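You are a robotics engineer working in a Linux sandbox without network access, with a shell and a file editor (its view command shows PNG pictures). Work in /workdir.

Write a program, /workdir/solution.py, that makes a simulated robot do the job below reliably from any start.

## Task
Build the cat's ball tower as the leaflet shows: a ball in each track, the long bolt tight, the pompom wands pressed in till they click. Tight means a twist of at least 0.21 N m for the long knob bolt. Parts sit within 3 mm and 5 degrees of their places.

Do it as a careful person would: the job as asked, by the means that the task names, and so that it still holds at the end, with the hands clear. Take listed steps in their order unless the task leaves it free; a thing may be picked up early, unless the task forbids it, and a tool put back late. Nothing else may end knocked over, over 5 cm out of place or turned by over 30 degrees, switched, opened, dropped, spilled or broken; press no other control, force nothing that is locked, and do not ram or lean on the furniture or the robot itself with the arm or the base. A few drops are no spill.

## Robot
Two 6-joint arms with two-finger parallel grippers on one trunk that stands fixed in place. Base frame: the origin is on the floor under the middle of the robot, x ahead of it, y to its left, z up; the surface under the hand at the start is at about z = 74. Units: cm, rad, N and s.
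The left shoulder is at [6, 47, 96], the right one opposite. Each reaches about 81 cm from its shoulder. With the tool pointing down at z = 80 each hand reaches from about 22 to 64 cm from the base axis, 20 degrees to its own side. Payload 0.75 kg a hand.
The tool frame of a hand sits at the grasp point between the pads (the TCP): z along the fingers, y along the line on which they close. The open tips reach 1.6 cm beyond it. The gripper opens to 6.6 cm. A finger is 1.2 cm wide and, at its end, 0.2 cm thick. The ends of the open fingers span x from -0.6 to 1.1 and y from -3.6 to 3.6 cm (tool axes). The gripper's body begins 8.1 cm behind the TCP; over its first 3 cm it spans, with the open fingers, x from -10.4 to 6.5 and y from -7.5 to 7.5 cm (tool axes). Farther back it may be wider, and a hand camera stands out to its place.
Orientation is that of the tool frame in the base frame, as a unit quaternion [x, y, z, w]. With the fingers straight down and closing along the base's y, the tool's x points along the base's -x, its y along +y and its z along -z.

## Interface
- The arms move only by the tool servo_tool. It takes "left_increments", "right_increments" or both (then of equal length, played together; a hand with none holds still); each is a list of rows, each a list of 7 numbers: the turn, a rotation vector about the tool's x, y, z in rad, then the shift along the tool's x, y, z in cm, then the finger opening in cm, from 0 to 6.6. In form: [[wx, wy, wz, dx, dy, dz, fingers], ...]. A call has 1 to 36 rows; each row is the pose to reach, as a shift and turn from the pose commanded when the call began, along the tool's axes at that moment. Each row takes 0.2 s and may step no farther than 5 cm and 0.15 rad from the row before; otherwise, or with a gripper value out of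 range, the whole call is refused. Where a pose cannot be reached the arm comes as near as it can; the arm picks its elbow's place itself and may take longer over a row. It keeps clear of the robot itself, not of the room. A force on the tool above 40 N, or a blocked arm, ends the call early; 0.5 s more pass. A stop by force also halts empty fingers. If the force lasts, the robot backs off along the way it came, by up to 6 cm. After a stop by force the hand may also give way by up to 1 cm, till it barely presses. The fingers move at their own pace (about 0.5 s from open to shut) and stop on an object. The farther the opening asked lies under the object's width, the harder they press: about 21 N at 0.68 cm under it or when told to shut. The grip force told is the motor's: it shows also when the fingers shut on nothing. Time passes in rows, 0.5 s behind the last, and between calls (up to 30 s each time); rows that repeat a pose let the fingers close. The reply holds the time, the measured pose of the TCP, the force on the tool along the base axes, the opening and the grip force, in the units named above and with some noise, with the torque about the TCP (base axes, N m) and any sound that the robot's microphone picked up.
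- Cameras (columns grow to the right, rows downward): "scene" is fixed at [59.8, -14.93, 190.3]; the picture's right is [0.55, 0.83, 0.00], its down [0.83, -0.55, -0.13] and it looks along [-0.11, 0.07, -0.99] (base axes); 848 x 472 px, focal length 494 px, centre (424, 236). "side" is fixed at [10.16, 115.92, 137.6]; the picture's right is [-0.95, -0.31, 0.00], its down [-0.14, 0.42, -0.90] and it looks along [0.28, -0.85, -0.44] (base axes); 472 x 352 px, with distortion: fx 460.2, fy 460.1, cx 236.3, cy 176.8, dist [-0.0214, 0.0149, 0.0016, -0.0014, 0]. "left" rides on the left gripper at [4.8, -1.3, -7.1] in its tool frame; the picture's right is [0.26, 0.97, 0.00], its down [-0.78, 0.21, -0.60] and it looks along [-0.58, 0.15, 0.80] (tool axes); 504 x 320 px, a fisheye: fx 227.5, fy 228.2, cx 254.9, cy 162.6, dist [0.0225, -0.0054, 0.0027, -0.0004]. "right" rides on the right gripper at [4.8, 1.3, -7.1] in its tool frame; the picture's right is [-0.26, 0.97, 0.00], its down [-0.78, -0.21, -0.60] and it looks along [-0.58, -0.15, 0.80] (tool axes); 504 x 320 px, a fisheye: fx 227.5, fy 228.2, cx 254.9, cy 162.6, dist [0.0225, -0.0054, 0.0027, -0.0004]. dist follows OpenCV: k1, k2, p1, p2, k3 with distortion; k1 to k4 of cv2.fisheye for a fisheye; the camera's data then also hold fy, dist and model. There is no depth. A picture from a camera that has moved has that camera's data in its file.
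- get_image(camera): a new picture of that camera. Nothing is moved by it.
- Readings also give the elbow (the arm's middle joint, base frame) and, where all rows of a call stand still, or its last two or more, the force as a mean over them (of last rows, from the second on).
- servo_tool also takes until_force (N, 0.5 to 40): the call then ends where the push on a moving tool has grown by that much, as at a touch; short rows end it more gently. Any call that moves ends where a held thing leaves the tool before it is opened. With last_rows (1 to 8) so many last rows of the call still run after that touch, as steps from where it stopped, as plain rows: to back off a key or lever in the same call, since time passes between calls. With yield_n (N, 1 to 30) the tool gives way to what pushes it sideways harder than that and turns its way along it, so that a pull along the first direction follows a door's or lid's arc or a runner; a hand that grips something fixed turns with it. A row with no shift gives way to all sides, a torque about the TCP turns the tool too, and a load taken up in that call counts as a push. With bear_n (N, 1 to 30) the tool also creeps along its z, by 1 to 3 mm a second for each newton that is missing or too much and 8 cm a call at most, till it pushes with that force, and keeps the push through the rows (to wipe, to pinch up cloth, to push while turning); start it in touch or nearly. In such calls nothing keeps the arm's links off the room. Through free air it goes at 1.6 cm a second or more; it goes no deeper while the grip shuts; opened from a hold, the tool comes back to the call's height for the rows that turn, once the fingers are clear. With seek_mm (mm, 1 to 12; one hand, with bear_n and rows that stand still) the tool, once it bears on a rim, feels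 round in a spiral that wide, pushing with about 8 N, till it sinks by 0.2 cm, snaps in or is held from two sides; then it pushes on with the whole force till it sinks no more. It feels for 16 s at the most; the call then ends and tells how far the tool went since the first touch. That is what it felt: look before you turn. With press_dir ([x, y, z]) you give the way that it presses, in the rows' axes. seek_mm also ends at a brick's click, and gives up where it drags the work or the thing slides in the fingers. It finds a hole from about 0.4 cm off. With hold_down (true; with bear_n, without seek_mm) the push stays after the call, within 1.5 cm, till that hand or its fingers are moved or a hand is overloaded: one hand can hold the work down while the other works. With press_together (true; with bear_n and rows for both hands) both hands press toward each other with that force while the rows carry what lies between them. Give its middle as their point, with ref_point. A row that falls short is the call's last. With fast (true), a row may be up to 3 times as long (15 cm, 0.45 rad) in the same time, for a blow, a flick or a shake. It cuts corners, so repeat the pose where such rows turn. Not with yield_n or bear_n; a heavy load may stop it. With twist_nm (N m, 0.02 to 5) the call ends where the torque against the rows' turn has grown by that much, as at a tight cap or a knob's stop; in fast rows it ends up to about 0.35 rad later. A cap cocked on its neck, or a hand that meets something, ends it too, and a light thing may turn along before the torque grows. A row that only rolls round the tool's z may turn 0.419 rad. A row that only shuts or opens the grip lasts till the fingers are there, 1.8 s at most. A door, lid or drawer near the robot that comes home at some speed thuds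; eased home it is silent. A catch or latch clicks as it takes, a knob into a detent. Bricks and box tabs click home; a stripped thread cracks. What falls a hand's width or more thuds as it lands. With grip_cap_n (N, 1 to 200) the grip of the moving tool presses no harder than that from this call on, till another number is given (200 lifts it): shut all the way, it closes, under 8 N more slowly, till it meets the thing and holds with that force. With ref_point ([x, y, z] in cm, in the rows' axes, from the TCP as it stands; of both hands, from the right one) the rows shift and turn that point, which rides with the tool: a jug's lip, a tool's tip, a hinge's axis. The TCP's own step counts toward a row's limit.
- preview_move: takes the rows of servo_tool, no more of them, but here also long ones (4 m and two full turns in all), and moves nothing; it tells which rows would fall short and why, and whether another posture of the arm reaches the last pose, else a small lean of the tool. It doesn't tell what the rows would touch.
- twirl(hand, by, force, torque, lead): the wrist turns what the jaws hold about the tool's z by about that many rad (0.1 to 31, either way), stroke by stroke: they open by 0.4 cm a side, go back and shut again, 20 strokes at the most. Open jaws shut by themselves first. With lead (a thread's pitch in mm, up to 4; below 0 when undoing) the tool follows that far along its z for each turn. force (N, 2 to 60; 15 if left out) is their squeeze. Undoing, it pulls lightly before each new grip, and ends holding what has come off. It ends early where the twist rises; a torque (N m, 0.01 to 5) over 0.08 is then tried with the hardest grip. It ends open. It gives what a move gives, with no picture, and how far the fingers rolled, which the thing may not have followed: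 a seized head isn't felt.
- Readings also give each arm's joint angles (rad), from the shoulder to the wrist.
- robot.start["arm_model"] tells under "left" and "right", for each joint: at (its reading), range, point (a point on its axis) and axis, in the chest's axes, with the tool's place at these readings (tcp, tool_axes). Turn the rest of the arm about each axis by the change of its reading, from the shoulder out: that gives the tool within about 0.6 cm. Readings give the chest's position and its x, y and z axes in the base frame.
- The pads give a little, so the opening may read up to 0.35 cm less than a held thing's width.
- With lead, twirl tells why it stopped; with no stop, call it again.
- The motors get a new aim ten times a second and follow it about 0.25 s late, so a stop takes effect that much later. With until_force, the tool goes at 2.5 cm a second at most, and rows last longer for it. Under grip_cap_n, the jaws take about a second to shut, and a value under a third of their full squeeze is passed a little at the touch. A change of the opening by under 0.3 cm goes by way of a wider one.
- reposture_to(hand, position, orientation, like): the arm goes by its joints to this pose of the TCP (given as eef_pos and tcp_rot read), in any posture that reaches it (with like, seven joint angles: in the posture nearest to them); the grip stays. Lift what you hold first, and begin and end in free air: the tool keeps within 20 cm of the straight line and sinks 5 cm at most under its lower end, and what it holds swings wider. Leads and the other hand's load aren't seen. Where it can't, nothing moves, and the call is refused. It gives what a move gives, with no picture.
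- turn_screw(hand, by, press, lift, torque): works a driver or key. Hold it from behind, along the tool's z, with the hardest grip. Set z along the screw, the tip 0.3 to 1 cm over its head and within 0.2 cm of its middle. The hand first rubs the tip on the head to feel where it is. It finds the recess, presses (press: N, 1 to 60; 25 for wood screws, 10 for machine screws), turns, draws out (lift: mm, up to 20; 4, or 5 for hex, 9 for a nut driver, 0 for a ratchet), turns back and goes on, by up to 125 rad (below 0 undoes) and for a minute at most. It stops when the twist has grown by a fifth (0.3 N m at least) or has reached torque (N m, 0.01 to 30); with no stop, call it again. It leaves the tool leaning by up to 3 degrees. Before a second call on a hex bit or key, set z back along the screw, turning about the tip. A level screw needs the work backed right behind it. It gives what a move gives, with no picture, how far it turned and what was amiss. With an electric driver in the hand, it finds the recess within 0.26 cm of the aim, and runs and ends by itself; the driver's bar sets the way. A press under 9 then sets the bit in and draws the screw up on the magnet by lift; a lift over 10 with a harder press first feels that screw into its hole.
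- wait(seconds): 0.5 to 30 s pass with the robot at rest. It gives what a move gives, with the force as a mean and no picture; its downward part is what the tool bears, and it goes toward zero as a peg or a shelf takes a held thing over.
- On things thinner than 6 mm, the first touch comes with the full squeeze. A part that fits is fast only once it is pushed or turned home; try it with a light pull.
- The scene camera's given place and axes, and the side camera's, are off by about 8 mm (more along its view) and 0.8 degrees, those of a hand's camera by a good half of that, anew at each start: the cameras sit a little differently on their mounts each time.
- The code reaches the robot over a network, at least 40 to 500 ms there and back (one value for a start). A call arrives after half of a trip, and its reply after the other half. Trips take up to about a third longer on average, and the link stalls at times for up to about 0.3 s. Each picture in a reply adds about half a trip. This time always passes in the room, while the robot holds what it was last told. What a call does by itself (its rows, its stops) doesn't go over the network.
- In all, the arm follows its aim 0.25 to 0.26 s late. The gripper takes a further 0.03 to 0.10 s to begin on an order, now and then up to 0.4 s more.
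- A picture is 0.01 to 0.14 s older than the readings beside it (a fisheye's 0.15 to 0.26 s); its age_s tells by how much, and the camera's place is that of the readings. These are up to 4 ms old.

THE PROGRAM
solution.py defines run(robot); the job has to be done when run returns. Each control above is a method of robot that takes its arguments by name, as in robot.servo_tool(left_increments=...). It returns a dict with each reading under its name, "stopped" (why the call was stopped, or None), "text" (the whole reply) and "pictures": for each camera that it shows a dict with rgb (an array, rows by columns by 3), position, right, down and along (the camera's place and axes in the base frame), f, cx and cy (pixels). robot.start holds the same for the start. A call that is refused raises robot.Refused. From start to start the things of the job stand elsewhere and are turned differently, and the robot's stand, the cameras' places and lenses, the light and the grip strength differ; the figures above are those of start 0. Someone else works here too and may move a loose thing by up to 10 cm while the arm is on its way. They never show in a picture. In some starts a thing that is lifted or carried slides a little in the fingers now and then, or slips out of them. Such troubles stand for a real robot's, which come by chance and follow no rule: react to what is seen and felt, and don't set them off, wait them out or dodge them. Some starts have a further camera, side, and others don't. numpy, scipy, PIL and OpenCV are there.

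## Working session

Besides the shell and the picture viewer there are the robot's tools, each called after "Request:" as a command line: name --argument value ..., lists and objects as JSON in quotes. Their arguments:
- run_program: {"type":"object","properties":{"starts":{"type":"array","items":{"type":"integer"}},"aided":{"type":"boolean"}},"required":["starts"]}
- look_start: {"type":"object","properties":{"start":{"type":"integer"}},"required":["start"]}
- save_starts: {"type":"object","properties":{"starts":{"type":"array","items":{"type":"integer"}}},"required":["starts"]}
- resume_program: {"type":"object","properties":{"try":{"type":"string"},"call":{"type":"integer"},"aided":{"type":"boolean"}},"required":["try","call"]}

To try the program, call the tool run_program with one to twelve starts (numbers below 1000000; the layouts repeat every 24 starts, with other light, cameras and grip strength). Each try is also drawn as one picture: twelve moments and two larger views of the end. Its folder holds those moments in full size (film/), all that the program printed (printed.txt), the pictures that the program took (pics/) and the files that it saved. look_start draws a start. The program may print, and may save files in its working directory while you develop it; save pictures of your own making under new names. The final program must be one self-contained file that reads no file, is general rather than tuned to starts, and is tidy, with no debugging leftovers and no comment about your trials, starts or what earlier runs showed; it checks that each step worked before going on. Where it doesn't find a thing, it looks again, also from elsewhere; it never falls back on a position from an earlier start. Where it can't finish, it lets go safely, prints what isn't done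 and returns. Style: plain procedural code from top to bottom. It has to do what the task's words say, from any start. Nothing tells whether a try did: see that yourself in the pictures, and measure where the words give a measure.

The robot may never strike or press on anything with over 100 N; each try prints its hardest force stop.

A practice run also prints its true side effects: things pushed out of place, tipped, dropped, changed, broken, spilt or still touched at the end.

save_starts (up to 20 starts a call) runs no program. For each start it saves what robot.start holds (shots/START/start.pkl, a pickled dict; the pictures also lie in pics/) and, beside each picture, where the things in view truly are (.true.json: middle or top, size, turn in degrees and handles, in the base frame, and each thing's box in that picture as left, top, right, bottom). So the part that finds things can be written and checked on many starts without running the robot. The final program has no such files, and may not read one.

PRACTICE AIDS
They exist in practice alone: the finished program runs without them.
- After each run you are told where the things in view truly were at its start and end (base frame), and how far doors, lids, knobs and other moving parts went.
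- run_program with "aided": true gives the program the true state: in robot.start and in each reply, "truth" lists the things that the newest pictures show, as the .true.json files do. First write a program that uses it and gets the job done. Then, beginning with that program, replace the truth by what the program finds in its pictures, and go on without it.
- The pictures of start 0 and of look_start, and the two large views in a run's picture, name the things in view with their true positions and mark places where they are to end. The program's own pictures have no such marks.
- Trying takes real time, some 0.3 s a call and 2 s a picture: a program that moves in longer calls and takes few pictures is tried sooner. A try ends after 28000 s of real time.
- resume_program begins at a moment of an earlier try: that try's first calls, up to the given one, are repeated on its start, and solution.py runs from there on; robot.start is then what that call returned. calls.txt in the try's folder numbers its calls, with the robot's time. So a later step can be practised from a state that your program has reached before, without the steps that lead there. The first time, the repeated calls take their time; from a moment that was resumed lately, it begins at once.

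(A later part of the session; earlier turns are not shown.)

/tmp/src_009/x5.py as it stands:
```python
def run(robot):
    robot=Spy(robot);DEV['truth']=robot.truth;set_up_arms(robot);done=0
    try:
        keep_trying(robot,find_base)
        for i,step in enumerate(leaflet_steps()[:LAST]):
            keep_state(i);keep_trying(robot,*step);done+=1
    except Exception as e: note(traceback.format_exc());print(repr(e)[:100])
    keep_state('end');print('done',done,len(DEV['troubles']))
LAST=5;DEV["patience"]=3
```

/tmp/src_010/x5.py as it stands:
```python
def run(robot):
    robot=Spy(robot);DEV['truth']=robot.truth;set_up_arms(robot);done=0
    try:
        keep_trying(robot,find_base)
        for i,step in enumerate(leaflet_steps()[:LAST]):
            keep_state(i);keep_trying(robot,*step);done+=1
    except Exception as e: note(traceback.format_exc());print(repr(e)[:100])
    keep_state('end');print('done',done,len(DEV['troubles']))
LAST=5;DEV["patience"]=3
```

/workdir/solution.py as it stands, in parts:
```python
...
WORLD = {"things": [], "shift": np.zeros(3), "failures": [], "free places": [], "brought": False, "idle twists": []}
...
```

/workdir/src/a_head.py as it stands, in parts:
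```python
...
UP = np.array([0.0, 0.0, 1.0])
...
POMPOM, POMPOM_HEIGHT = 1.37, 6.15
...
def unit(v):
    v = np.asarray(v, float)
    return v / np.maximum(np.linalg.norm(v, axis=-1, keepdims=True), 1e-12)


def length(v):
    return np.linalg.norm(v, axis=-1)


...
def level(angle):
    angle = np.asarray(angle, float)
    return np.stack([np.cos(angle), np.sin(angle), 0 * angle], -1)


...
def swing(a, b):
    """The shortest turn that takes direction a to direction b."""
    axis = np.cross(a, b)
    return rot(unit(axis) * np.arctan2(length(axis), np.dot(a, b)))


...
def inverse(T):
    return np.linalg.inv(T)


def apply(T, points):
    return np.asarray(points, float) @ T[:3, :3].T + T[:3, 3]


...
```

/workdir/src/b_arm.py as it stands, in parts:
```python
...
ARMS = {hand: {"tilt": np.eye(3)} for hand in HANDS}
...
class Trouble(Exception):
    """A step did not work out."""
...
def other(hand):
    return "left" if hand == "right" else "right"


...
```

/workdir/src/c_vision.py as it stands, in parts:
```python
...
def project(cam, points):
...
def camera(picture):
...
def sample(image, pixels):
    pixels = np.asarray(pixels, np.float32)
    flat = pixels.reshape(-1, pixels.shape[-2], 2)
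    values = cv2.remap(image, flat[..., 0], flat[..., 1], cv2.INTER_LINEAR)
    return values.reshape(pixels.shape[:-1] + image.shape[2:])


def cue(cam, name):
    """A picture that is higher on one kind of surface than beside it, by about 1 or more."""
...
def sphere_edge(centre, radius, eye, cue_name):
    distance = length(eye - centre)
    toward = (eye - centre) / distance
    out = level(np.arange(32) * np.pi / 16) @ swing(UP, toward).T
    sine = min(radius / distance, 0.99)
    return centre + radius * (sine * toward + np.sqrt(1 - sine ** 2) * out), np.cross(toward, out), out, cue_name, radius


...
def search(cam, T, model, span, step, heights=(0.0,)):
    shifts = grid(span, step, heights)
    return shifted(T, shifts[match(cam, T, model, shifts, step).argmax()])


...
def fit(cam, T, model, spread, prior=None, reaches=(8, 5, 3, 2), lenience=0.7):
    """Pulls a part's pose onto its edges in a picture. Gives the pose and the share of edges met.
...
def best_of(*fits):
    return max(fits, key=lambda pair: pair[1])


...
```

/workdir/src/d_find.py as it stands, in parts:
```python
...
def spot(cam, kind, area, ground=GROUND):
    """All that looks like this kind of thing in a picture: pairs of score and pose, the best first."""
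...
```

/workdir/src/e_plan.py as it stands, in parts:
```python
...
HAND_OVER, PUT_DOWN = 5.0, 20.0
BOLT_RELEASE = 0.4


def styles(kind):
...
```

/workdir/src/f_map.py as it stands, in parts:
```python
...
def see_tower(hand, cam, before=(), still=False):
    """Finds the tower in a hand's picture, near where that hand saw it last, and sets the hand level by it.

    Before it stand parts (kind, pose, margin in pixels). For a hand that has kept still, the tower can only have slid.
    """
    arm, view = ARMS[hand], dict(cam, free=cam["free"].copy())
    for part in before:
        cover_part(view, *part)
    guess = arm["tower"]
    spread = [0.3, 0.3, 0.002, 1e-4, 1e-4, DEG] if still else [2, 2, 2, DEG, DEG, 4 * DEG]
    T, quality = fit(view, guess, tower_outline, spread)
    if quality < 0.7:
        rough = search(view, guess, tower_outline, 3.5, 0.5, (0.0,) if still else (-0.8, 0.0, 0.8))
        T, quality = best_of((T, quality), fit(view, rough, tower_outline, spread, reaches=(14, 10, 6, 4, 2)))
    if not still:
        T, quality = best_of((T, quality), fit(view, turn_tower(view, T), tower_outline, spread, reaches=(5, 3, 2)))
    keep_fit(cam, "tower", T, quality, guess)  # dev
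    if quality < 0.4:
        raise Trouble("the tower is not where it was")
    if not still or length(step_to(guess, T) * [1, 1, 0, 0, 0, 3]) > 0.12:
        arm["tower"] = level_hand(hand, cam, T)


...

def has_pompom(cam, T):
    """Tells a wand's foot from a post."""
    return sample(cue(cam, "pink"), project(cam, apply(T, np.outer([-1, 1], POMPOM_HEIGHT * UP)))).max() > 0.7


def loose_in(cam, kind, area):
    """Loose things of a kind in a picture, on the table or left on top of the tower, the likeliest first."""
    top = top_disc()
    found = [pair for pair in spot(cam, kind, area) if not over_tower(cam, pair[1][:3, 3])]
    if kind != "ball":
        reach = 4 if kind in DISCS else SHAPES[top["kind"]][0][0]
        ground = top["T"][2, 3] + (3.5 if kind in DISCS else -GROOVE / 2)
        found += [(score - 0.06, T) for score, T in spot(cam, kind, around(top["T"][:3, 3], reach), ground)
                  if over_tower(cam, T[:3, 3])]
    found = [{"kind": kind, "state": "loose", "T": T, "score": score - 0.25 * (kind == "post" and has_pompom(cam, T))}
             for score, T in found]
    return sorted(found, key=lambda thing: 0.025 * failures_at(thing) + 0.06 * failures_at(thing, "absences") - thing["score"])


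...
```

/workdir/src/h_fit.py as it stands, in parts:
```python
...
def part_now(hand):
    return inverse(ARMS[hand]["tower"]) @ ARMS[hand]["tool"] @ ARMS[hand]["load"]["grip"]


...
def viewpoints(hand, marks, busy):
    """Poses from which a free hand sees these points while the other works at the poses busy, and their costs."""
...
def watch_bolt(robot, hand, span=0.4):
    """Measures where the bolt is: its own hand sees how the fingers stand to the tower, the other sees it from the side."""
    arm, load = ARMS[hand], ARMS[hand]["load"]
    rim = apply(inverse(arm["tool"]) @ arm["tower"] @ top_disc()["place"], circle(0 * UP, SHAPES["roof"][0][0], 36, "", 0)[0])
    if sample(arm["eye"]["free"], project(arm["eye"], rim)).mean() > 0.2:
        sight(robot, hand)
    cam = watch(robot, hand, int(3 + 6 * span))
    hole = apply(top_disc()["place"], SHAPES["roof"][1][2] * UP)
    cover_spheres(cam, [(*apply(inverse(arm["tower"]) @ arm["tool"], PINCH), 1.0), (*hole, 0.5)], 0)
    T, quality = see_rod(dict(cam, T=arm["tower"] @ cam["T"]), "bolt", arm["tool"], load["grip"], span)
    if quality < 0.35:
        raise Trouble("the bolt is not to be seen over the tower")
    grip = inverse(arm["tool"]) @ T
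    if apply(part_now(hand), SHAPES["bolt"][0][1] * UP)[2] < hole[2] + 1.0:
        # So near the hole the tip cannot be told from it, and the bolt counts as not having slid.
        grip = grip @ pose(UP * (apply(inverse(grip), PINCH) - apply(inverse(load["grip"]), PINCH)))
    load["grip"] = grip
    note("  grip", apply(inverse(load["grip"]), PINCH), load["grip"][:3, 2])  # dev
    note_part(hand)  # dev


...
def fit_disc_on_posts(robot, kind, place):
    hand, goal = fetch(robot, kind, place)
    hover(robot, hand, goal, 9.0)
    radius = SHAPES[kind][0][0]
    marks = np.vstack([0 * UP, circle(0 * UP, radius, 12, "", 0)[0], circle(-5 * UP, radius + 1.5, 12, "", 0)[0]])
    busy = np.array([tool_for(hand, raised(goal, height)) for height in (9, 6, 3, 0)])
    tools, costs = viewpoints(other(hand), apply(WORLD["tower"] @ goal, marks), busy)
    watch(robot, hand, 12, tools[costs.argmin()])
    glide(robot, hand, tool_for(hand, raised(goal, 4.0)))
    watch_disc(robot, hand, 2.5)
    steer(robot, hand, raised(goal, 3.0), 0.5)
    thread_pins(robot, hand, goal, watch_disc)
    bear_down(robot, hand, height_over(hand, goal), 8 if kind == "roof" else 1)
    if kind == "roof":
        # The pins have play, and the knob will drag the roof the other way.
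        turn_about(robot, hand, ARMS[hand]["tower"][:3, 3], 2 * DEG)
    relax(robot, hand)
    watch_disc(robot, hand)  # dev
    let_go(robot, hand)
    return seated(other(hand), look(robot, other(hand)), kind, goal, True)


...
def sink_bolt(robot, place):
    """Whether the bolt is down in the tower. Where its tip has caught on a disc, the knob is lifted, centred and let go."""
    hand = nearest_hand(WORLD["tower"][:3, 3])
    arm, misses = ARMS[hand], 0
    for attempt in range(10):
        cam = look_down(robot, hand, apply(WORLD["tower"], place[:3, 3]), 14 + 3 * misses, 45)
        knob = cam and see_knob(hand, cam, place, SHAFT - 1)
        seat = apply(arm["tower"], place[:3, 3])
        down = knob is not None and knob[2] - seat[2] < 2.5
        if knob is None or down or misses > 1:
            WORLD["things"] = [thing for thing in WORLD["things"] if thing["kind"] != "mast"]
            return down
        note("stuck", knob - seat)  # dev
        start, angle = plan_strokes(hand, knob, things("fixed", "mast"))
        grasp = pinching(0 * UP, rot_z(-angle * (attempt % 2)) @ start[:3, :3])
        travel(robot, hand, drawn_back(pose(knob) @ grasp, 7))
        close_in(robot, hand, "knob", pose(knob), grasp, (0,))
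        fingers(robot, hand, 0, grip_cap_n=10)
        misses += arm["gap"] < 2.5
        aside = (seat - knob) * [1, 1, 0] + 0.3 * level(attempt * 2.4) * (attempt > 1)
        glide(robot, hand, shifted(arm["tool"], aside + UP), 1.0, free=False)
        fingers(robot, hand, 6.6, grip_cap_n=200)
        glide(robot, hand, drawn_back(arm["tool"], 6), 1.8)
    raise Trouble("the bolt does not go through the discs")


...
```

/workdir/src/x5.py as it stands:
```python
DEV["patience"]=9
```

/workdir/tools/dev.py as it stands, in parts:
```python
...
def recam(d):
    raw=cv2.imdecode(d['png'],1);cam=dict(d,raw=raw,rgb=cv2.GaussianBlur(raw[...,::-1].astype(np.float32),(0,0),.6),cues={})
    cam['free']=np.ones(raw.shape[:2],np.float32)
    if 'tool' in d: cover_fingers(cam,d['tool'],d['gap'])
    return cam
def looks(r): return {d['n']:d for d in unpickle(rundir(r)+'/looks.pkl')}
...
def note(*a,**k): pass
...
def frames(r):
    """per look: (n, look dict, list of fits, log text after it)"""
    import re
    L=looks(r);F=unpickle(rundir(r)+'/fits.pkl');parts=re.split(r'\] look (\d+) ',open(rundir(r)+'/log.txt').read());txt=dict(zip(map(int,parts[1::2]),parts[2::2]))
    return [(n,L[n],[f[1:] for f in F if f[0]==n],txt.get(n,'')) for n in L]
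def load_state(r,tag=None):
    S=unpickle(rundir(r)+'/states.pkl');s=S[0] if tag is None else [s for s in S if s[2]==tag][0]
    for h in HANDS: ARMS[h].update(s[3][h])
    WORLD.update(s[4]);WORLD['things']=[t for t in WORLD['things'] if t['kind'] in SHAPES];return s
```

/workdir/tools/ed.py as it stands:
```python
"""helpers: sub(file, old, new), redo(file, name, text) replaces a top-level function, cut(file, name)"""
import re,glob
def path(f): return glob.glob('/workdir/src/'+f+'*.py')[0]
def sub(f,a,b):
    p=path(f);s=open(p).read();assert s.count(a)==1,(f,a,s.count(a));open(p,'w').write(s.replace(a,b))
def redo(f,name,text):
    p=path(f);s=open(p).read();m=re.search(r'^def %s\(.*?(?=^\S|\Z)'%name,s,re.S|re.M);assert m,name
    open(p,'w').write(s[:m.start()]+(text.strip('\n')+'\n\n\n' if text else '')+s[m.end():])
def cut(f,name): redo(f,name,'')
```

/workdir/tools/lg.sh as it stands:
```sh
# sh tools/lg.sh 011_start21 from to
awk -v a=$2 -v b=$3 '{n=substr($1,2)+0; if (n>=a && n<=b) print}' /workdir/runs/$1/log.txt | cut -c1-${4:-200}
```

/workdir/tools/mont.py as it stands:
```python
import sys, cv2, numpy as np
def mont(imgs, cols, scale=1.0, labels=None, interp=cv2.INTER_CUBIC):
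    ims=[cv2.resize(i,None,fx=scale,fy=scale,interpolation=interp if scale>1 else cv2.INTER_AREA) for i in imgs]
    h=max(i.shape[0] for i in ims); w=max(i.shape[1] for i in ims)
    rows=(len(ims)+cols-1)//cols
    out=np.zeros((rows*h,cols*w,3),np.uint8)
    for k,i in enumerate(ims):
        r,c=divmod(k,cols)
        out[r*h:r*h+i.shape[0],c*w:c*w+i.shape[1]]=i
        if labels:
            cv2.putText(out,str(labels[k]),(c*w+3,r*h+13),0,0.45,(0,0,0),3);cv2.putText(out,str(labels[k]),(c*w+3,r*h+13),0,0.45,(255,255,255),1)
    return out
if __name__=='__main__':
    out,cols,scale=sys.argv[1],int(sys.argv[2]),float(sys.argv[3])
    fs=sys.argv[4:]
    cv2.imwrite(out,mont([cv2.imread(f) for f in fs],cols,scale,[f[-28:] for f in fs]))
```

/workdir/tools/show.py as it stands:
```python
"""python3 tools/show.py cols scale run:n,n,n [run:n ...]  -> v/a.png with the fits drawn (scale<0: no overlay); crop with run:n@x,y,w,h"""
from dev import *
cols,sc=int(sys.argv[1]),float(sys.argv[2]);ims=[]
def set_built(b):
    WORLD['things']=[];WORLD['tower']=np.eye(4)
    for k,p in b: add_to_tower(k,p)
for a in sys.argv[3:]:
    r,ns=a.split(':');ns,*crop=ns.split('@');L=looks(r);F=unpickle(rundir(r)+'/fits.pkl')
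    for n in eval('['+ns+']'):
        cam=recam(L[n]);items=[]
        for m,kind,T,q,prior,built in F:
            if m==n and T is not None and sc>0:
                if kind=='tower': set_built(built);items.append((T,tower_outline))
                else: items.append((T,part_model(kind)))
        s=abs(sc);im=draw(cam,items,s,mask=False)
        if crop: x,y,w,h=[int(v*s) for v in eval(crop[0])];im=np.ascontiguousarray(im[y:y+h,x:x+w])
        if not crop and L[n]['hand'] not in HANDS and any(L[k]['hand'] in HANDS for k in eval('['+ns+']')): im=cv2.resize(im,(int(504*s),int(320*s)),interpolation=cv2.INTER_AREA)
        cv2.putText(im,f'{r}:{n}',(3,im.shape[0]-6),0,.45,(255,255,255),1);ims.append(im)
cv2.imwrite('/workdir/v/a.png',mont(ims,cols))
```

View /workdir/v/a.png

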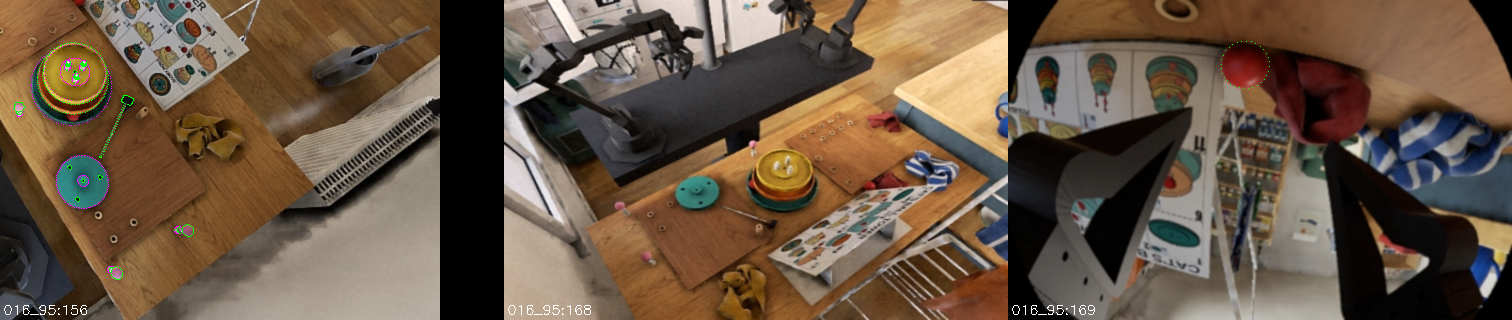

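```bash
cd /workdir && cat > tools/t.py <<'E'
from dev import *
patch=np.vstack([0*UP,level(np.arange(8)*np.pi/4)])
rows=[]
for s in range(24):
    st=pickle.load(open(f'shots/{s}/start.pkl','rb'))
    tr=json.load(open(glob.glob(f'shots/{s}/pics/*scene*.true.json')[0]));tr=tr if isinstance(tr,list) else tr['things']
    balls=np.array([t['centre'] for t in tr if t['name']=='cat ball']);base=np.array(tr[0]['centre'])
    area=np.array([base[0]-26,base[0]+19,base[1]-64,base[1]+58])
    for name in ('scene','side'):
        if name not in st['pictures']: continue
        cam=camera(st['pictures'][name]);o=[]
        for sc,T in spot(cam,'ball',area)[:8]:
            if sc<.42: continue
            sight=unit(T[:3,3]-cam['T'][:3,3])
            px=project(cam,T[:3,3]+patch@swing(UP,sight).T)
            red=np.median(sample(cue(cam,'red'),px[None]));c=np.median(sample(cam['rgb'],px[None])[0],0)
            true=len(balls) and length(balls[:,:2]-T[:2,3]).min()<(3.5 if name=='scene' else 6)
            o.append(f"{'T' if true else 'f'}{sc:.2f}/{red:.1f}/{c[0]:.0f}")
        print(s,name[:2],' '.join(o))
E
python3 tools/t.py
```

```text
0 sc T0.91/2.7/199 T0.91/2.2/214 T0.91/2.2/216 f0.58/2.0/137 f0.55/2.3/96
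0 si T0.91/2.3/206 T0.85/2.4/202 T0.85/2.4/212 f0.44/0.9/189 f0.44/0.6/196
1 sc T0.91/2.6/201 T0.91/2.5/188 T0.91/2.5/207 f0.57/1.9/121 f0.52/1.9/115 f0.50/2.5/72
1 si T0.91/2.2/205 T0.91/2.1/198 T0.77/2.3/198 f0.68/0.7/193 f0.54/0.8/162 f0.46/2.3/82 f0.43/2.0/128
2 sc T0.91/2.9/191 T0.91/2.8/191 T0.91/2.8/195
2 si T0.91/2.7/166 T0.91/2.7/166 T0.91/2.5/156 f0.77/1.0/148 f0.59/0.8/159 f0.57/0.9/156 f0.53/1.6/111 f0.48/2.1/119
3 sc T0.91/2.7/198 T0.91/2.6/220 T0.91/2.6/226 f0.58/2.0/134 f0.45/2.3/102 f0.44/0.9/199 f0.43/2.0/123
3 si T0.91/2.8/186 T0.91/2.8/193 T0.91/2.4/201 f0.71/1.1/170 f0.57/0.8/202 f0.54/1.8/137 f0.48/2.1/107 f0.44/2.1/81
4 sc f0.74/1.0/182 T0.68/2.6/202 f0.64/2.0/124 f0.62/0.8/194 T0.60/2.3/167 f0.52/2.1/116 T0.45/1.1/95 f0.44/2.1/105
4 si T0.91/2.7/170 T0.91/2.6/176 T0.90/2.6/174 f0.47/0.9/156 f0.45/1.0/153 f0.42/1.6/115
5 sc T0.91/2.6/215 T0.91/2.3/228 T0.90/2.3/241 f0.54/2.3/97
5 si T0.91/2.3/226 T0.91/2.4/205 T0.91/2.2/207 f0.49/0.7/224 f0.47/1.5/104
6 sc T0.91/2.9/155 T0.91/2.8/175 T0.91/2.6/176 f0.57/2.1/104 f0.50/2.3/78 f0.47/1.0/148 f0.45/1.0/143 f0.43/1.9/105
6 si T0.85/2.7/128 T0.84/2.6/133 T0.68/2.1/125 f0.63/1.8/67 f0.58/1.7/64 f0.43/0.9/102 f0.43/0.8/127
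7 sc T0.91/2.6/182 T0.91/2.7/189 T0.91/2.6/188 f0.57/2.0/108 f0.53/2.1/82 f0.50/2.4/54
7 si T0.91/2.7/150 T0.88/2.8/158 T0.87/2.7/155 f0.56/0.8/154
8 sc T0.91/3.1/192 T0.90/2.9/220 T0.75/2.6/213 f0.51/1.2/187 f0.46/2.7/69 f0.43/1.1/116
8 si T0.91/2.5/186 T0.91/2.3/197 T0.83/2.3/178 f0.65/1.6/123 f0.59/1.0/177 f0.51/2.0/102 f0.49/0.9/173 f0.46/1.0/173
9 sc T0.91/3.1/159 T0.91/3.0/161 T0.91/2.9/167 f0.69/2.1/105 f0.42/1.1/147
9 si T0.91/2.5/203 T0.83/2.6/216 T0.81/2.3/210 f0.57/2.1/109 f0.53/2.1/116 f0.45/1.9/102 f0.45/1.6/158 f0.44/1.9/100
10 sc T0.91/2.7/226 T0.91/2.6/230 T0.91/2.4/248 f0.44/1.9/167 f0.43/1.0/177
10 si T0.91/2.7/206 T0.91/2.5/214 T0.91/2.6/204 f0.54/2.4/62 f0.50/1.9/119 f0.49/1.9/145 f0.45/1.0/168 f0.44/1.0/156
11 sc T0.91/2.2/231 T0.91/2.3/232 T0.91/2.1/234 f0.72/1.7/191 f0.70/2.3/115 f0.57/1.0/166 f0.52/2.0/147 f0.44/1.7/201
11 si T0.90/2.2/201 T0.85/2.3/187 T0.84/2.3/195 f0.56/2.7/91 f0.53/0.7/183
12 sc T0.90/2.8/210 T0.89/2.2/242 T0.87/2.1/242 f0.64/2.3/86 f0.52/1.9/156 f0.45/1.0/155
12 si T0.91/3.0/167 T0.91/2.9/175 T0.91/2.8/184 f0.64/1.1/140 f0.57/2.6/55 f0.49/1.0/171 f0.48/0.0/0
13 sc T0.91/3.0/201 T0.91/2.7/221 T0.91/2.8/220 f0.56/2.1/129 f0.49/2.1/148 f0.43/0.8/198 f0.43/2.2/120
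13 si T0.91/2.6/246 T0.91/2.4/245 T0.91/2.4/246 f0.65/2.6/63 f0.51/1.9/137 f0.50/1.9/179 f0.42/0.8/220
14 sc T0.91/2.7/179 T0.91/2.5/214 T0.91/2.2/234 f0.63/1.8/166 f0.49/1.9/137 f0.46/2.8/47 f0.44/1.0/175
14 si T0.91/2.5/188 T0.91/2.2/200 T0.87/2.8/165 f0.54/1.1/145 f0.54/1.1/150 f0.53/1.6/143 f0.47/1.7/65 f0.46/1.7/157
15 sc T0.91/2.9/178 T0.91/2.5/213 T0.91/2.6/208 f0.44/0.9/179
15 si T0.91/2.6/165 T0.91/2.6/196 T0.82/2.8/178 f0.55/1.7/143 f0.53/1.0/171 f0.48/0.9/164 f0.48/0.9/150 f0.43/1.8/119
16 sc T0.91/2.8/210 T0.91/2.5/223 T0.91/2.5/218 f0.67/2.1/141 f0.55/2.2/105 f0.54/1.3/156 f0.49/2.0/115 f0.46/2.0/135
16 si T0.84/2.7/183 T0.79/2.4/182 f0.58/0.9/126 f0.57/1.9/92 T0.57/1.7/82 f0.55/0.9/156 f0.52/2.1/105 f0.42/2.6/65
17 sc T0.91/2.6/221 T0.91/2.6/218 T0.91/2.5/225 f0.59/2.1/103 f0.55/2.3/82
17 si T0.91/2.6/151 T0.91/2.6/154 T0.91/2.5/165 f0.65/1.0/167 f0.51/0.7/157 f0.44/0.8/173 f0.43/1.5/140
18 sc T0.91/2.6/198 T0.91/2.5/219 T0.90/2.4/199
18 si T0.91/2.6/208 T0.91/2.4/211 T0.91/2.5/206 f0.56/2.1/131 f0.51/2.2/139 f0.50/1.2/188 f0.44/0.9/213 f0.42/0.9/204
19 sc T0.91/2.7/195 T0.91/2.5/205 T0.91/2.4/213 f0.68/1.8/156 f0.51/1.8/154
19 si T0.84/2.3/217 T0.84/2.5/207 T0.79/2.6/175 f0.66/0.9/186 f0.62/2.7/50 f0.52/1.7/117 f0.51/0.9/204 f0.47/1.6/148
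20 sc T0.91/2.7/200 T0.91/2.8/204 T0.47/0.8/51
20 si T0.91/2.7/191 T0.91/2.6/191 T0.91/2.3/166 f0.52/1.5/137 f0.46/2.0/97 f0.44/0.6/172
21 sc T0.91/2.8/210 T0.91/2.7/210 T0.91/2.6/221 f0.55/1.9/142 f0.53/2.1/107 f0.45/1.0/176 f0.44/2.5/85 f0.43/1.1/179
21 si T0.91/2.7/199 T0.88/2.7/187 T0.85/2.7/183 f0.45/2.2/126
22 sc T0.91/3.0/209 T0.90/3.0/189 f0.55/2.2/134 T0.54/2.5/180 f0.49/2.7/63 f0.48/2.2/111 f0.45/2.2/111
22 si T0.89/2.7/200 T0.88/2.8/209 T0.85/2.6/213 f0.53/1.5/144 f0.47/0.9/193 f0.44/1.9/167 f0.42/0.9/208
23 sc T0.91/2.3/238 T0.91/2.4/237 T0.60/2.6/227
23 si T0.91/2.1/195 T0.91/2.1/187 T0.58/2.4/176 f0.54/1.7/153 f0.51/1.8/118 f0.47/0.7/179 f0.46/1.4/160 f0.46/0.9/143
```

```bash
cd /workdir && python3 - <<'E'
import sys; sys.path.insert(0,'tools')
from ed import *
redo('f','has_pompom','''def misgiving(cam, kind, T):
    """What speaks against a find: with a pompom a post is a wand's foot, and a ball of a dull red is a fold of cloth."""
    if kind == "post":
        return 0.25 * (sample(cue(cam, "pink"), project(cam, apply(T, np.outer([-1, 1], POMPOM_HEIGHT * UP)))).max() > 0.7)
    if kind == "ball":
        pixels = project(cam, sphere_edge(T[:3, 3], 0.9, cam["T"][:3, 3], "")[0])
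        return np.clip(0.42 - np.median(sample(cue(cam, "red") * cam["rgb"][..., 0], pixels)) / 1000, 0, 0.2)
    return 0.0
''')
sub('f','''    found = [{"kind": kind, "state": "loose", "T": T, "score": score - 0.25 * (kind == "post" and has_pompom(cam, T))}
             for score, T in found]''','''    found = [{"kind": kind, "state": "loose", "T": T, "score": score - misgiving(cam, kind, T)} for score, T in found]''')
sub('k','for attempt in range(10):','for attempt in range(14):')
E
grep -n has_pompom src/*.py tools/*.py; cat > tools/t.py <<'E'
from dev import *
r='016_95';load_state(r,13);WORLD['absences']=[]
L=looks(r)
for n in (156,159,169):
    cam=recam(L[n])
    print(n,[(float(round(t['score'],2)),t['T'][:2,3].round(1).tolist()) for t in loose_in(cam,'ball',WORLD['area'])[:4]])
E
python3 tools/t.py; sh tools/lg.sh 016_start95 660 700 170 | grep -v "trim" | head -70
```

```text
156 [(0.53, [66.2, 6.8]), (0.49, [44.2, 32.4]), (0.39, [41.7, 34.6]), (0.32, [43.6, 40.2])]
159 [(0.56, [66.3, 6.4]), (0.48, [51.8, 36.9]), (0.44, [47.2, 39.3]), (0.4, [45.0, 32.2])]
169 [(0.68, [65.4, 5.7]), (0.11, [66.1, 13.6]), (0.04, [64.2, 11.9])]
[661 1270s] touch 0.6 [ 0.1 -0.1  0.2] [-5.6  0.2  3. ]
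[662 1272s] touch 0.9 [-0.03  0.01  0.05] [ 6.6 -0.1 -2.2]
[663 1273s] touch 1.2 [-0.11  0.02  0.01] [14.3 -0.6 -4.4]
[664 1274s] touch 1.5 [-0.22  0.02 -0.16] [15.  -1.5  5.6]
[665 1275s] touch 1.8 [-0.36  0.04 -0.4 ] [ 7.4 -1.1 11.9]
[668 1280s] gap bolt 0.47
[670 1282s] look 196 right
[670 1282s] placing 2.65
[672 1289s] look 197 right
[672 1289s]   fit tower q 0.92 [ 48.47 -14.52  76.74] axis [-0.05 -0.03  1.  ] [ 0.38  2.2  -0.06  1.71 -3.08 -0.68]
[672 1289s]   tilt right [-2.36  2.99 -0.06]
[672 1289s]    part bolt foot [-2.35  2.42 22.15] axis [ 8.11 -6.24] yaw 10.19 F [-10.4 -17.2  -5.8]
[675 1302s] view [11.51 24.84 33.75]
[676 1302s] look 198 left
[676 1302s]   fit tower q 0.83 [ 47.31 -15.59  76.76] axis [ 0.01 -0.02  1.  ] [-0.78  1.13 -0.04  0.93  0.47  1.85]
[676 1302s]   tilt left [ 0.07  0.7  -0.01]
[677 1302s] look 199 right
[677 1302s]   fit tower q 0.87 [ 46.84 -15.24  76.56] axis [ 0.01 -0.01  1.  ] [-0.15  0.09 -0.1   0.3   0.33  0.57]
[677 1302s]   tilt right [-2.65  2.66 -0.07]
[677 1302s]    part bolt foot [-1.55  2.07 19.64] axis [-0.79  0.17] yaw 9.66 F [-0.6 -0.4  2. ]
[678 1302s] look 200 left
[678 1302s]   fit tower q 0.81 [ 47.54 -16.14  76.95] axis [ 0. -0.  1.] [-0.02 -0.08  0.    0.    0.    0.09]
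[678 1302s]   fit bolt q 0.58 [ 37.1   -3.33 108.8 ] axis [-0.56  0.67  0.49] [ -8.08   9.91  -6.12 -45.97 -37.8   -0.52]
[678 1302s]   grip [  0.68   0.   -15.38] [ 0.03 -0.   -1.  ]
[678 1302s]    part bolt foot [ 0.51 -0.47 23.  ] axis [-32.01  38.22] yaw 8.78 F [-0.6 -0.4  2. ]
[680 1312s] look 201 right
[680 1312s]   fit tower q 0.85 [ 46.95 -15.9   76.89] axis [0.01 0.01 1.  ] [-0.03 -0.53  0.31 -0.71  0.38 -2.89]
[680 1312s]   tilt right [-1.95  2.25 -0.07]
[680 1312s]    part bolt foot [ 0.04  0.08 18.21] axis [-0.28 -0.59] yaw 12.45 F [3.6 3.6 4. ]
[681 1312s] look 202 left
[681 1312s]   fit tower q 0.84 [ 47.56 -16.06  76.95] axis [ 0. -0.  1.] [ 0. -0.  0.  0.  0.  0.]
[681 1312s]   fit bolt q 0.36 [ 53.74 -23.84 110.44] axis [ 0.4  -0.51  0.76] [ 6.69 -8.11 -3.35 30.97 25.34  0.42]
[681 1312s]   grip [  0.76   0.   -16.45] [-0.62 -0.   -0.78]
[681 1312s]    part bolt foot [-1.01  1.22 19.33] axis [ 24.76 -27.76] yaw 12.96 F [3.6 3.6 4. ]
[683 1318s] look 203 right
[683 1318s]   fit tower q 0.82 [ 47.15 -15.17  76.63] axis [-0.01 -0.01  1.  ] [ 0.03  0.45 -0.25  0.65 -0.56  2.11]
[683 1318s]   tilt right [-2.62  2.8  -0.07]
[683 1318s]    part bolt foot [ 0.12 -0.08 17.72] axis [0.46 0.22] yaw 8.09 F [-7.2 -9.  -2.1]
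[684 1318s] look 204 left
[684 1318s]   fit tower q 0.82 [ 47.62 -16.07  76.95] axis [ 0. -0.  1.] [ 0.06 -0.01  0.    0.    0.   -0.2 ]
[684 1318s]   fit bolt q 0.29 [ 47.89 -16.35 112.78] axis [ 0.07 -0.08  0.99] [ 0.69 -0.91 -0.27  4.69  3.55 -0.05]
[684 1318s] TROUBLE the bolt is not to be seen over the tower 
[689 1341s] look 205 scene
[689 1341s]   fit tower q 0.93 [ 48.15 -16.35  76.53] axis [-0.02  0.    1.  ] 
[689 1341s] survey {'base': [], 'wide': [], 'narrow': [], 'roof': [], 'ball': [], 'wand': [91, 90, 88], 'bolt': [], 'post': []} 0
[689 1341s] set down bolt 3.11
[695 1361s] look 206 scene
[695 1361s]   fit tower q 0.94 [ 48.16 -16.34  76.53] axis [-0.02  0.    1.  ] 
[695 1361s] survey {'base': [], 'wide': [], 'narrow': [], 'roof': [], 'ball': [], 'wand': [91, 90, 89], 'bolt': [75], 'post': []} 0
[697 1367s] look 207 right
[697 1367s]   fit tower q 0.95 [ 46.46 -15.53  77.28] axis [ 0.02 -0.02  1.  ] [-1.69  0.81  0.48  0.9   1.44 -2.81]
[697 1367s]   tilt right [-3.56  1.38 -0.13]
[697 1367s]   fit knob q 0.06 [ 47.03 -15.13 107.59] axis [-0. -0.  1.] [-0.16  0.88 12.88  0.    0.    0.  ]
[697 1367s] pick bolt right [ 59.08 -50.46  75.98] 4.83 lean 58.0 z -14.3 lying
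[699 1371s] look 208 right
[699 1371s]   fit bolt q 1.12 [ 58.71 -51.1   75.97] axis [1.   0.01 0.07] [-0.37 -0.64 -0.    0.17 -0.15 -2.23]
[699 1371s]   fit bolt q 1.12 [ 58.71 -51.1   75.97] axis [1.   0.01 0.07] [-0.37 -0.64 -0.    0.17 -0.15 -2.23]
```

```bash
cd /workdir && python3 tools/show.py 2 1.5 016_95:200,202
```

```text
(no output)
```

View /workdir/v/a.png

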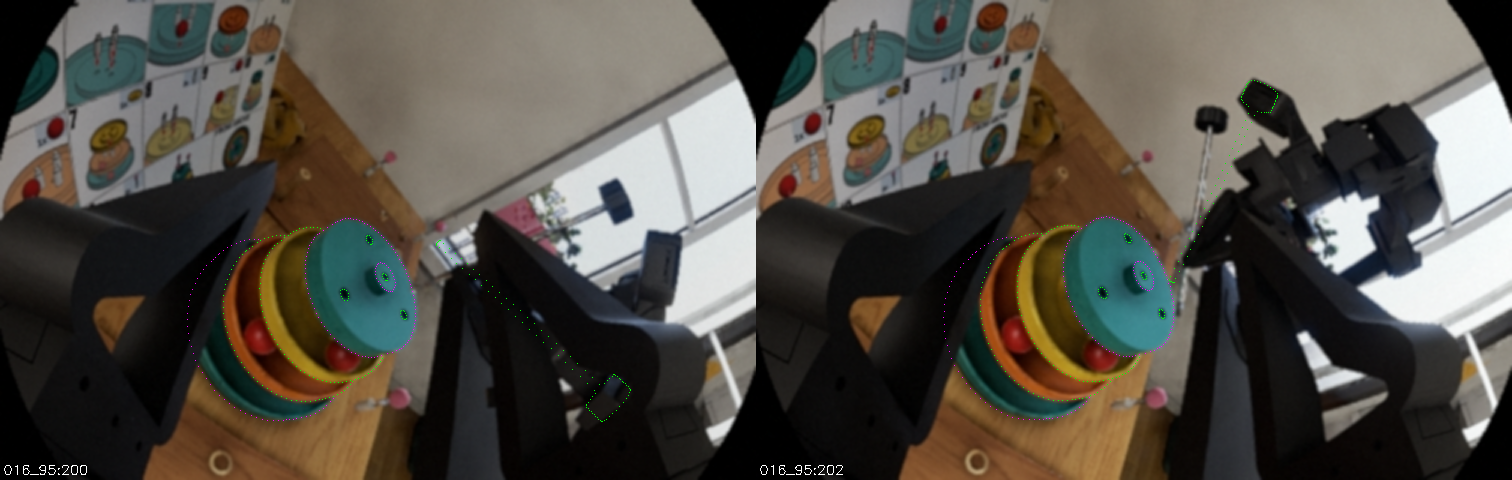

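```bash
cd /workdir && python3 - <<'E'
import sys; sys.path.insert(0,'tools')
from ed import *
sub('h','''    if quality < 0.35:
        raise Trouble("the bolt is not to be seen over the tower")''','''    in_view = sample(cam["free"], project(cam, apply(inverse(arm["tower"]) @ T, BOLT_AXIS))).mean()
    note("  in view", in_view)  # dev
    if quality * min(2 * in_view, 1) < 0.35:
        raise Trouble("the bolt is not to be seen over the tower")''')
sub('e','''BOLT_RELEASE = 0.4
''','''BOLT_RELEASE = 0.4
BOLT_AXIS = np.outer(np.linspace(-18, 0, 10), UP)
''')
sub('h','''    tools, costs = viewpoints(other(hand), apply(WORLD["tower"] @ goal, marks), busy)
    ways =''','''    marks = np.vstack([apply(goal, marks), apply(part_now(hand), BOLT_AXIS)])
    tools, costs = viewpoints(other(hand), apply(WORLD["tower"], marks), busy)
    ways =''')
E
cat > tools/t.py <<'E'
from dev import *
for r in sorted(glob.glob('runs/016_*')):
    o=[]
    for n,d,f,t in frames(r):
        if 'part bolt' in t and 'fit bolt' in t:
            cam=recam(d);x=[x for x in f if x[0]=='bolt'][-1]
            T=x[1];cam['T']=x[3] if len(x)>3 else cam['T']
            o.append('%.2f/%.1f'%(x[2],sample(cam['free'],project(cam,apply(T,BOLT_AXIS))).mean()))
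    print(r,*o)
E
python3 tools/t.py; grep -n "def keep_fit" -A8 src/y_dev.py; sh tools/lg.sh 016_start79 398 445 170 | grep -v "trim" | grep -B8 TROUBLE;  sh tools/lg.sh 016_start83 600 616 170 | grep -v "trim" | tail -22
```

```text
runs/016_start72 0.57/0.0 0.56/0.1 0.52/0.0 0.62/0.0 0.51/0.0
runs/016_start74
runs/016_start78 0.63/0.1 0.60/0.0 0.69/0.0 0.79/0.0
runs/016_start79 0.61/0.0 0.61/0.1 0.63/0.0 0.65/0.0
runs/016_start82 0.71/0.0 0.57/0.0 0.67/0.0 0.55/0.0
runs/016_start83 0.76/0.0 0.78/0.0 0.73/0.0 0.79/0.0
runs/016_start86
runs/016_start87
runs/016_start89 0.60/0.0 0.62/0.0 0.61/0.0 0.65/0.0
runs/016_start91 0.79/0.0 0.71/0.0 0.71/0.0 0.76/0.0 0.72/0.0
runs/016_start92 0.57/0.0 0.71/0.0 0.81/0.0 0.78/0.0 0.71/0.0
runs/016_start95 0.58/0.0 0.36/0.0 0.68/0.0 0.61/0.0 0.62/0.0 0.70/0.0
23:def keep_fit(cam, kind, T, quality, prior=None, quiet=False):
24-    with open("fits.pkl", "ab") as f:
25-        back = cam["T0"] @ inverse(cam["T"])
26-        pickle.dump((cam.get("n"), kind, back @ T, quality, None if prior is None else back @ prior, [(t["kind"], t["place"]) for t in things("built")] if kind == "tower" else None), f)
27-    if not quiet: note("  fit", kind, "q", quality, T[:3, 3], "axis", T[:3, 2], "" if prior is None else step_to(prior, T) * [1, 1, 1, 57, 57, 57])
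28-
29-
30-def keep_state(tag, *extra):
31-    with open("states.pkl", "ab") as f:
[401 639s]   fit tower q 0.92 [52.48 -0.86 77.66] axis [0.01 0.   1.  ] 
[401 639s] survey {'base': [], 'wide': [], 'narrow': [], 'roof': [94], 'ball': [91], 'wand': [92, 91, 90], 'bolt': [81], 'post': [81]} 1
[401 639s]   rank [ 64.75 -20.06  76.85] right 20.36 20.36
[401 639s] pick post right [ 64.75 -20.06  76.85] 20.36 lean 38.0 z 0.8 
[403 647s] look 111 right
[403 647s]   fit post q 0.38 [ 65.48 -18.96  77.2 ] axis [-0.03 -0.    1.  ] [-0.02  1.11  0.35  0.12 -1.55 -0.01]
[403 647s]   fit post q 0.38 [ 65.48 -18.96  77.2 ] axis [-0.03 -0.    1.  ] [ 0.73  1.11  0.35  0.12 -1.55 -0.01]
[403 647s]   fit post q 0.27 [ 67.69 -20.32  74.58] axis [-0.97  0.24  0.04] [ 0.44 -0.37 -0.58  0.28  2.37 -5.44]
[403 647s] TROUBLE the post is not where it was seen 
--
[439 707s]   fit tower q 0.83 [52.42 -1.14 77.73] axis [0.01 0.01 1.  ] 
[439 707s] survey {'base': [], 'wide': [], 'narrow': [], 'roof': [94], 'ball': [91], 'wand': [92, 91, 90], 'bolt': [81], 'post': [80]} 0
[439 707s]   rank [ 64.67 -20.35  76.85] right 20.51 21.14
[439 707s] pick post right [ 64.67 -20.35  76.85] 25.55 lean 38.0 z 0.8 
[441 714s] look 123 right
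[441 714s]   fit post q 0.33 [ 65.46 -19.42  77.  ] axis [-0.    0.02  1.  ] [ 0.05  0.67  0.15 -1.21 -0.27  0.01]
[441 714s]   fit post q 0.33 [ 65.46 -19.42  77.  ] axis [-0.    0.02  1.  ] [ 0.8   0.92  0.15 -1.21 -0.27  0.01]
[441 714s]   fit post q 0.18 [ 66.08 -19.13  75.55] axis [-0.99  0.11  0.02] [ 0.24  0.49  0.28  0.08  1.05 -2.48]
[441 714s] TROUBLE the post is not where it was seen 
[600 948s] survey {'base': [], 'wide': [], 'narrow': [], 'roof': [94], 'ball': [], 'wand': [93, 93, 91], 'bolt': [84], 'post': []} 13
[600 948s] ball score 2.27
[600 948s] STATE 14
[601 948s] look 176 scene
[601 948s]   fit tower q 0.93 [ 52.83 -25.6   76.17] axis [-0.01  0.01  1.  ] 
[601 948s] survey {'base': [], 'wide': [], 'narrow': [], 'roof': [94], 'ball': [], 'wand': [93, 93, 91], 'bolt': [84], 'post': []} 13
[601 948s] pick roof right [ 42.21 -48.56  76.37] 0.38 lean 0.0 z 0.8 
[603 955s] look 177 right
[603 955s]   fit roof q 0.98 [ 42.67 -48.67  77.29] axis [-0.08  0.01  1.  ] [ 0.46 -0.11  0.92  0.21 -4.56 -7.62]
[605 958s] look 178 right
[605 958s]   fit roof q 0.92 [ 42.26 -49.09  77.34] axis [-0.08  0.03  1.  ] [-0.42 -0.42  0.05 -0.96  0.01 -1.12]
[607 960s] look 179 right
[607 960s]   fit roof q 0.93 [ 41.95 -49.28  77.26] axis [-0.08  0.04  1.  ] [-0.3  -0.19 -0.08 -0.71 -0.   -0.58]
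[610 963s] gap roof 2.88
[612 965s] look 180 right
[612 965s]   fit roof q 0.93 [ 41.77 -49.41  82.04] axis [-0.08  0.04  1.  ] [ 0.11  0.04  0.07  0.18 -0.72 -0.11]
[612 965s]   grip [-0.19 -0.04  0.67] [ 0.02  0.01 -1.  ]
[612 965s] placing 0.38
[614 976s] view [-3.43 28.62 29.15]
[615 976s] look 181 left
[615 976s]   fit tower q 0.24 [ 54.71 -28.26  76.45] axis [ 0.02 -0.    1.  ] [-1.12  0.35 -0.35  0.2   0.86  0.2 ]
[615 976s] TROUBLE the tower is not where it was 
```

```bash
cd /workdir && sed -i "s/;cam\['T'\]=x\[3\] if len(x)>3 else cam\['T'\]//" tools/t.py && python3 tools/t.py; python3 tools/show.py 3 1 016_83:181 016_79:111,123; sh tools/lg.sh 016_start79 404 480 140 | grep "survey\|pick\|TROUBLE"
```

```text
runs/016_start72 0.57/1.0 0.56/1.0 0.52/1.0 0.62/1.0 0.51/1.0
runs/016_start74
runs/016_start78 0.63/0.7 0.60/1.0 0.69/1.0 0.79/1.0
runs/016_start79 0.61/1.0 0.61/1.0 0.63/1.0 0.65/1.0
runs/016_start82 0.71/1.0 0.57/0.9 0.67/1.0 0.55/0.9
runs/016_start83 0.76/0.6 0.78/0.7 0.73/0.7 0.79/0.8
runs/016_start86
runs/016_start87
runs/016_start89 0.60/0.8 0.62/0.7 0.61/0.7 0.65/0.6
runs/016_start91 0.79/0.7 0.71/0.8 0.71/0.8 0.76/0.8 0.72/0.8
runs/016_start92 0.57/1.0 0.71/1.0 0.81/1.0 0.78/1.0 0.71/1.0
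runs/016_start95 0.58/0.2 0.36/1.0 0.68/0.9 0.61/1.0 0.62/1.0 0.70/1.0
[407 656s] survey {'base': [], 'wide': [], 'narrow': [], 'roof': [94], 'ball': [91], 'wand': [92, 91, 90], 'bolt': [81], 'post': [81, 72]} 0
[407 656s] pick post left [40.3  47.73 76.74] 2.01 lean 31.0 z 0.8 
[439 707s] survey {'base': [], 'wide': [], 'narrow': [], 'roof': [94], 'ball': [91], 'wand': [92, 91, 90], 'bolt': [81], 'post': [80]} 0
[439 707s] pick post right [ 64.67 -20.35  76.85] 25.55 lean 38.0 z 0.8 
[441 714s] TROUBLE the post is not where it was seen 
[445 723s] survey {'base': [], 'wide': [], 'narrow': [], 'roof': [94], 'ball': [91], 'wand': [92, 91, 90], 'bolt': [82], 'post': []} 1
[445 723s] pick post left [66.63 20.79 76.79] 2.97 lean 38.0 z 0.8 
[478 774s] survey {'base': [], 'wide': [], 'narrow': [], 'roof': [94], 'ball': [91], 'wand': [92, 91, 90], 'bolt': [81], 'post': []} 0
[478 774s] pick ball left [37.11 13.88 76.22] -0.39 lean 0.0 z 0.0 
```

View /workdir/v/a.png

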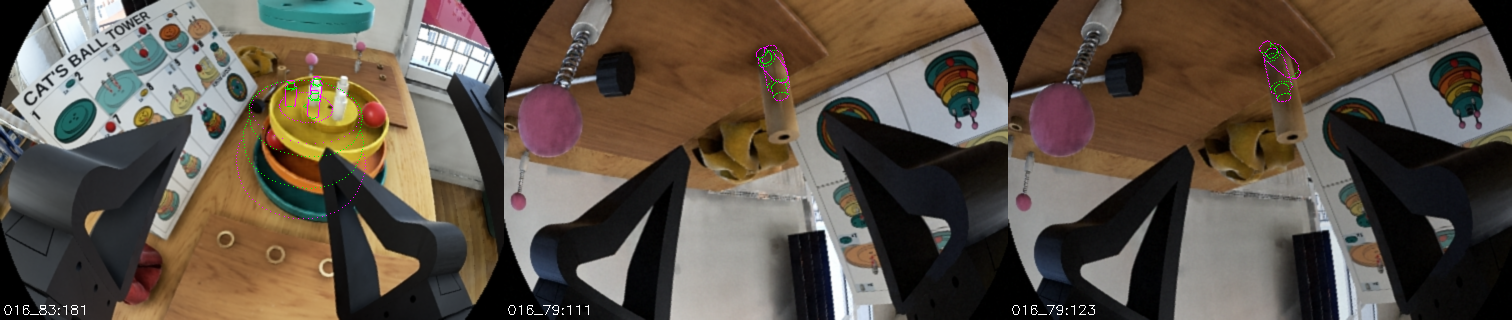

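```bash
cd /workdir && python3 - <<'E'
import sys; sys.path.insert(0,'tools')
from ed import *
sub('f','''    if quality < 0.7:
        rough = search(view, guess, tower_outline, 3.5, 0.5, (0.0,) if still else (-0.8, 0.0, 0.8))
        T, quality = best_of((T, quality), fit(view, rough, tower_outline, spread, reaches=(14, 10, 6, 4, 2)))
''','''    for span, height, enough in ((3.5, 0.8, 0.7), (8.0, 1.6, 0.55)):
        if quality < enough:
            rough = search(view, guess, tower_outline, span, 0.5, (0.0,) if still else (-height, 0.0, height))
            T, quality = best_of((T, quality), fit(view, rough, tower_outline, spread, reaches=(14, 10, 6, 4, 2)))
''')
E
cat > tools/t.py <<'E'
from dev import *
r='016_83';load_state(r,14)
n,d,f,t=[x for x in frames(r) if x[0]==181][0]
cam=recam(d);ARMS['left'].update(tool=d['tool'],tower=f[0][3]);ARMS['left']['mount']=inverse(d['tool'])@cam['T']
def keep_fit(cam,k,T,q,g): print(q,T[:3,3]-g[:3,3])
import dev;dev.keep_fit=keep_fit
t=time.time();see_tower('left',cam);print(time.time()-t)
E
python3 tools/t.py; sh tools/build.sh src/x5.py; OMP_NUM_THREADS=1 timeout 550 python3 tools/fake.py 14 2>&1 | tail -5
```

```text
0.8113845415214535 [-4.56  1.13  1.18]
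0.6144280433654785
The tower is built.
19 0
14 sim 1211s pics 225 calls 557 cpu 147s
```

```bash
cd /workdir && cat tools/build.sh; cat src/y_dev.py; grep -n "# dev" src/[a-w]_*.py | grep -v "note(\|keep_fit\|note_part\|keep_look\|keep_state"
```

```text
cd /workdir; cat src/[a-w]_*.py src/y_dev.py $1 > solution.py; python3 -c "import solution"
import pickle, time, traceback, sys
np.set_printoptions(precision=2, suppress=True, linewidth=220)
DEV = {"n": 0, "t": 0.0, "calls": 0, "troubles": [], "patience": 5}


def note(*a):
    with open("log.txt", "a") as f:
        print("[%d %.0fs]" % (DEV["calls"], DEV["t"]), *[round(float(x), 2) if isinstance(x, (float, np.floating)) else x for x in a], file=f)


def keep_look(cam, hand):
    DEV["n"] += 1
    cam["n"], cam["T0"] = DEV["n"], cam["T"]
    d = {k: v for k, v in cam.items() if k not in ("rgb", "free", "cues")}
    d.update(hand=hand, png=cv2.imencode(".png", DEV["raw"][..., ::-1])[1], call=DEV["calls"])
    if hand in ARMS:
        d.update(tool=ARMS[hand]["tool"], gap=ARMS[hand]["gap"])
    with open("looks.pkl", "ab") as f:
        pickle.dump(d, f)
    note("look", DEV["n"], hand)


def keep_fit(cam, kind, T, quality, prior=None, quiet=False):
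    with open("fits.pkl", "ab") as f:
        back = cam["T0"] @ inverse(cam["T"])
        pickle.dump((cam.get("n"), kind, back @ T, quality, None if prior is None else back @ prior, [(t["kind"], t["place"]) for t in things("built")] if kind == "tower" else None), f)
    if not quiet: note("  fit", kind, "q", quality, T[:3, 3], "axis", T[:3, 2], "" if prior is None else step_to(prior, T) * [1, 1, 1, 57, 57, 57])


def keep_state(tag, *extra):
    with open("states.pkl", "ab") as f:
        pickle.dump((DEV["calls"], DEV["t"], tag, {h: dict(a, eye={k: v for k, v in a["eye"].items() if k not in ("rgb", "cues")}) for h, a in ARMS.items()}, {k: v for k, v in globals().get("WORLD", {}).items() if k != "view"}, extra), f)
    note("STATE", tag)


class Spy:
    def __init__(self, robot):
        self.r = robot
        self.start = robot.start
        self.Refused = robot.Refused
        self.truth = robot.start.get("truth")

    def __getattr__(self, name):
        def call(**k):
            r = getattr(self.r, name)(**k)
            DEV["calls"] += 1
            DEV["t"] = r.get("time_s", DEV["t"])
            if r.get("truth"):
                self.truth = DEV["truth"] = r["truth"]
            if name == "get_image":
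                DEV["raw"] = np.asarray(r["pictures"][k["camera"]]["rgb"])
            else:
                with open("moves.pkl", "ab") as f:
                    pickle.dump((DEV["calls"], name, k, {h: ARMS[h].get("command") for h in HANDS}, {a: b for a, b in r.items() if a not in ("pictures", "text")}), f)
            plain = ("eef_pos", "tcp_rot", "contact_force", "wrist_torque", "finger_gap", "grasp_force", "joint angles", "elbow", "mean force", "z of")
            extra = {a: b for a, b in r.items() if b is not None and not a.endswith(plain) and not a.startswith(("chest", "stopped in", "stops so")) and a not in ("text", "truth", "pictures", "time_s", "taken")}
            if extra:
                note("  !!", name, extra)
            return r
        return call


def true_things(name):
    return [t for t in DEV["truth"] if name in t["name"]]


def note_part(hand, tag="part"):
    X = part_now(hand)
    kind = ARMS[hand]["load"]["kind"]
    extra = ""
    if DEV.get("truth") and tag == "part" and kind in DISCS:
        name = {"wide": "wide", "narrow": "narrow", "roof": "roof"}[kind]
        a, b = true_things(name), true_things("base")
        if a and b:
            R = WORLD["tower"][:3, :3]
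            extra = ("TRUE", R.T @ (np.array(a[0]["centre"]) - b[0]["centre"]), "yaw", wrap(a[0]["yaw"] - b[0]["yaw"], 120), "tilt", a[0]["tilt"], "base", b[0]["centre"])
    note("  ", tag, kind, "foot", apply(X, SHAPES[kind][0][1] * UP), "axis", X[:2, 2] * 57.3, "yaw", wrap(bearing(X[:3, 0]) / DEG, 120), "F", ARMS[hand]["force"], *extra)


src/h_fit.py:194:        trace.append("%.1f/%.1f" % (10 * length(miss[:2]), -10 * miss[2]))  # dev
src/h_fit.py:271:    seated(hand, look(robot, hand), kind, goal)  # dev
src/h_fit.py:303:    watch_disc(robot, hand)  # dev
src/h_fit.py:337:        look(robot, other(hand))  # dev
src/k_main.py:66:            DEV["troubles"].append(str(mishap))  # dev
src/k_main.py:67:            if len(DEV["troubles"]) > DEV["patience"]: raise  # dev
src/k_main.py:88:    robot = Spy(robot); DEV["truth"] = robot.truth  # dev
src/k_main.py:93:        WORLD["steps"] = leaflet_steps()  # dev
```

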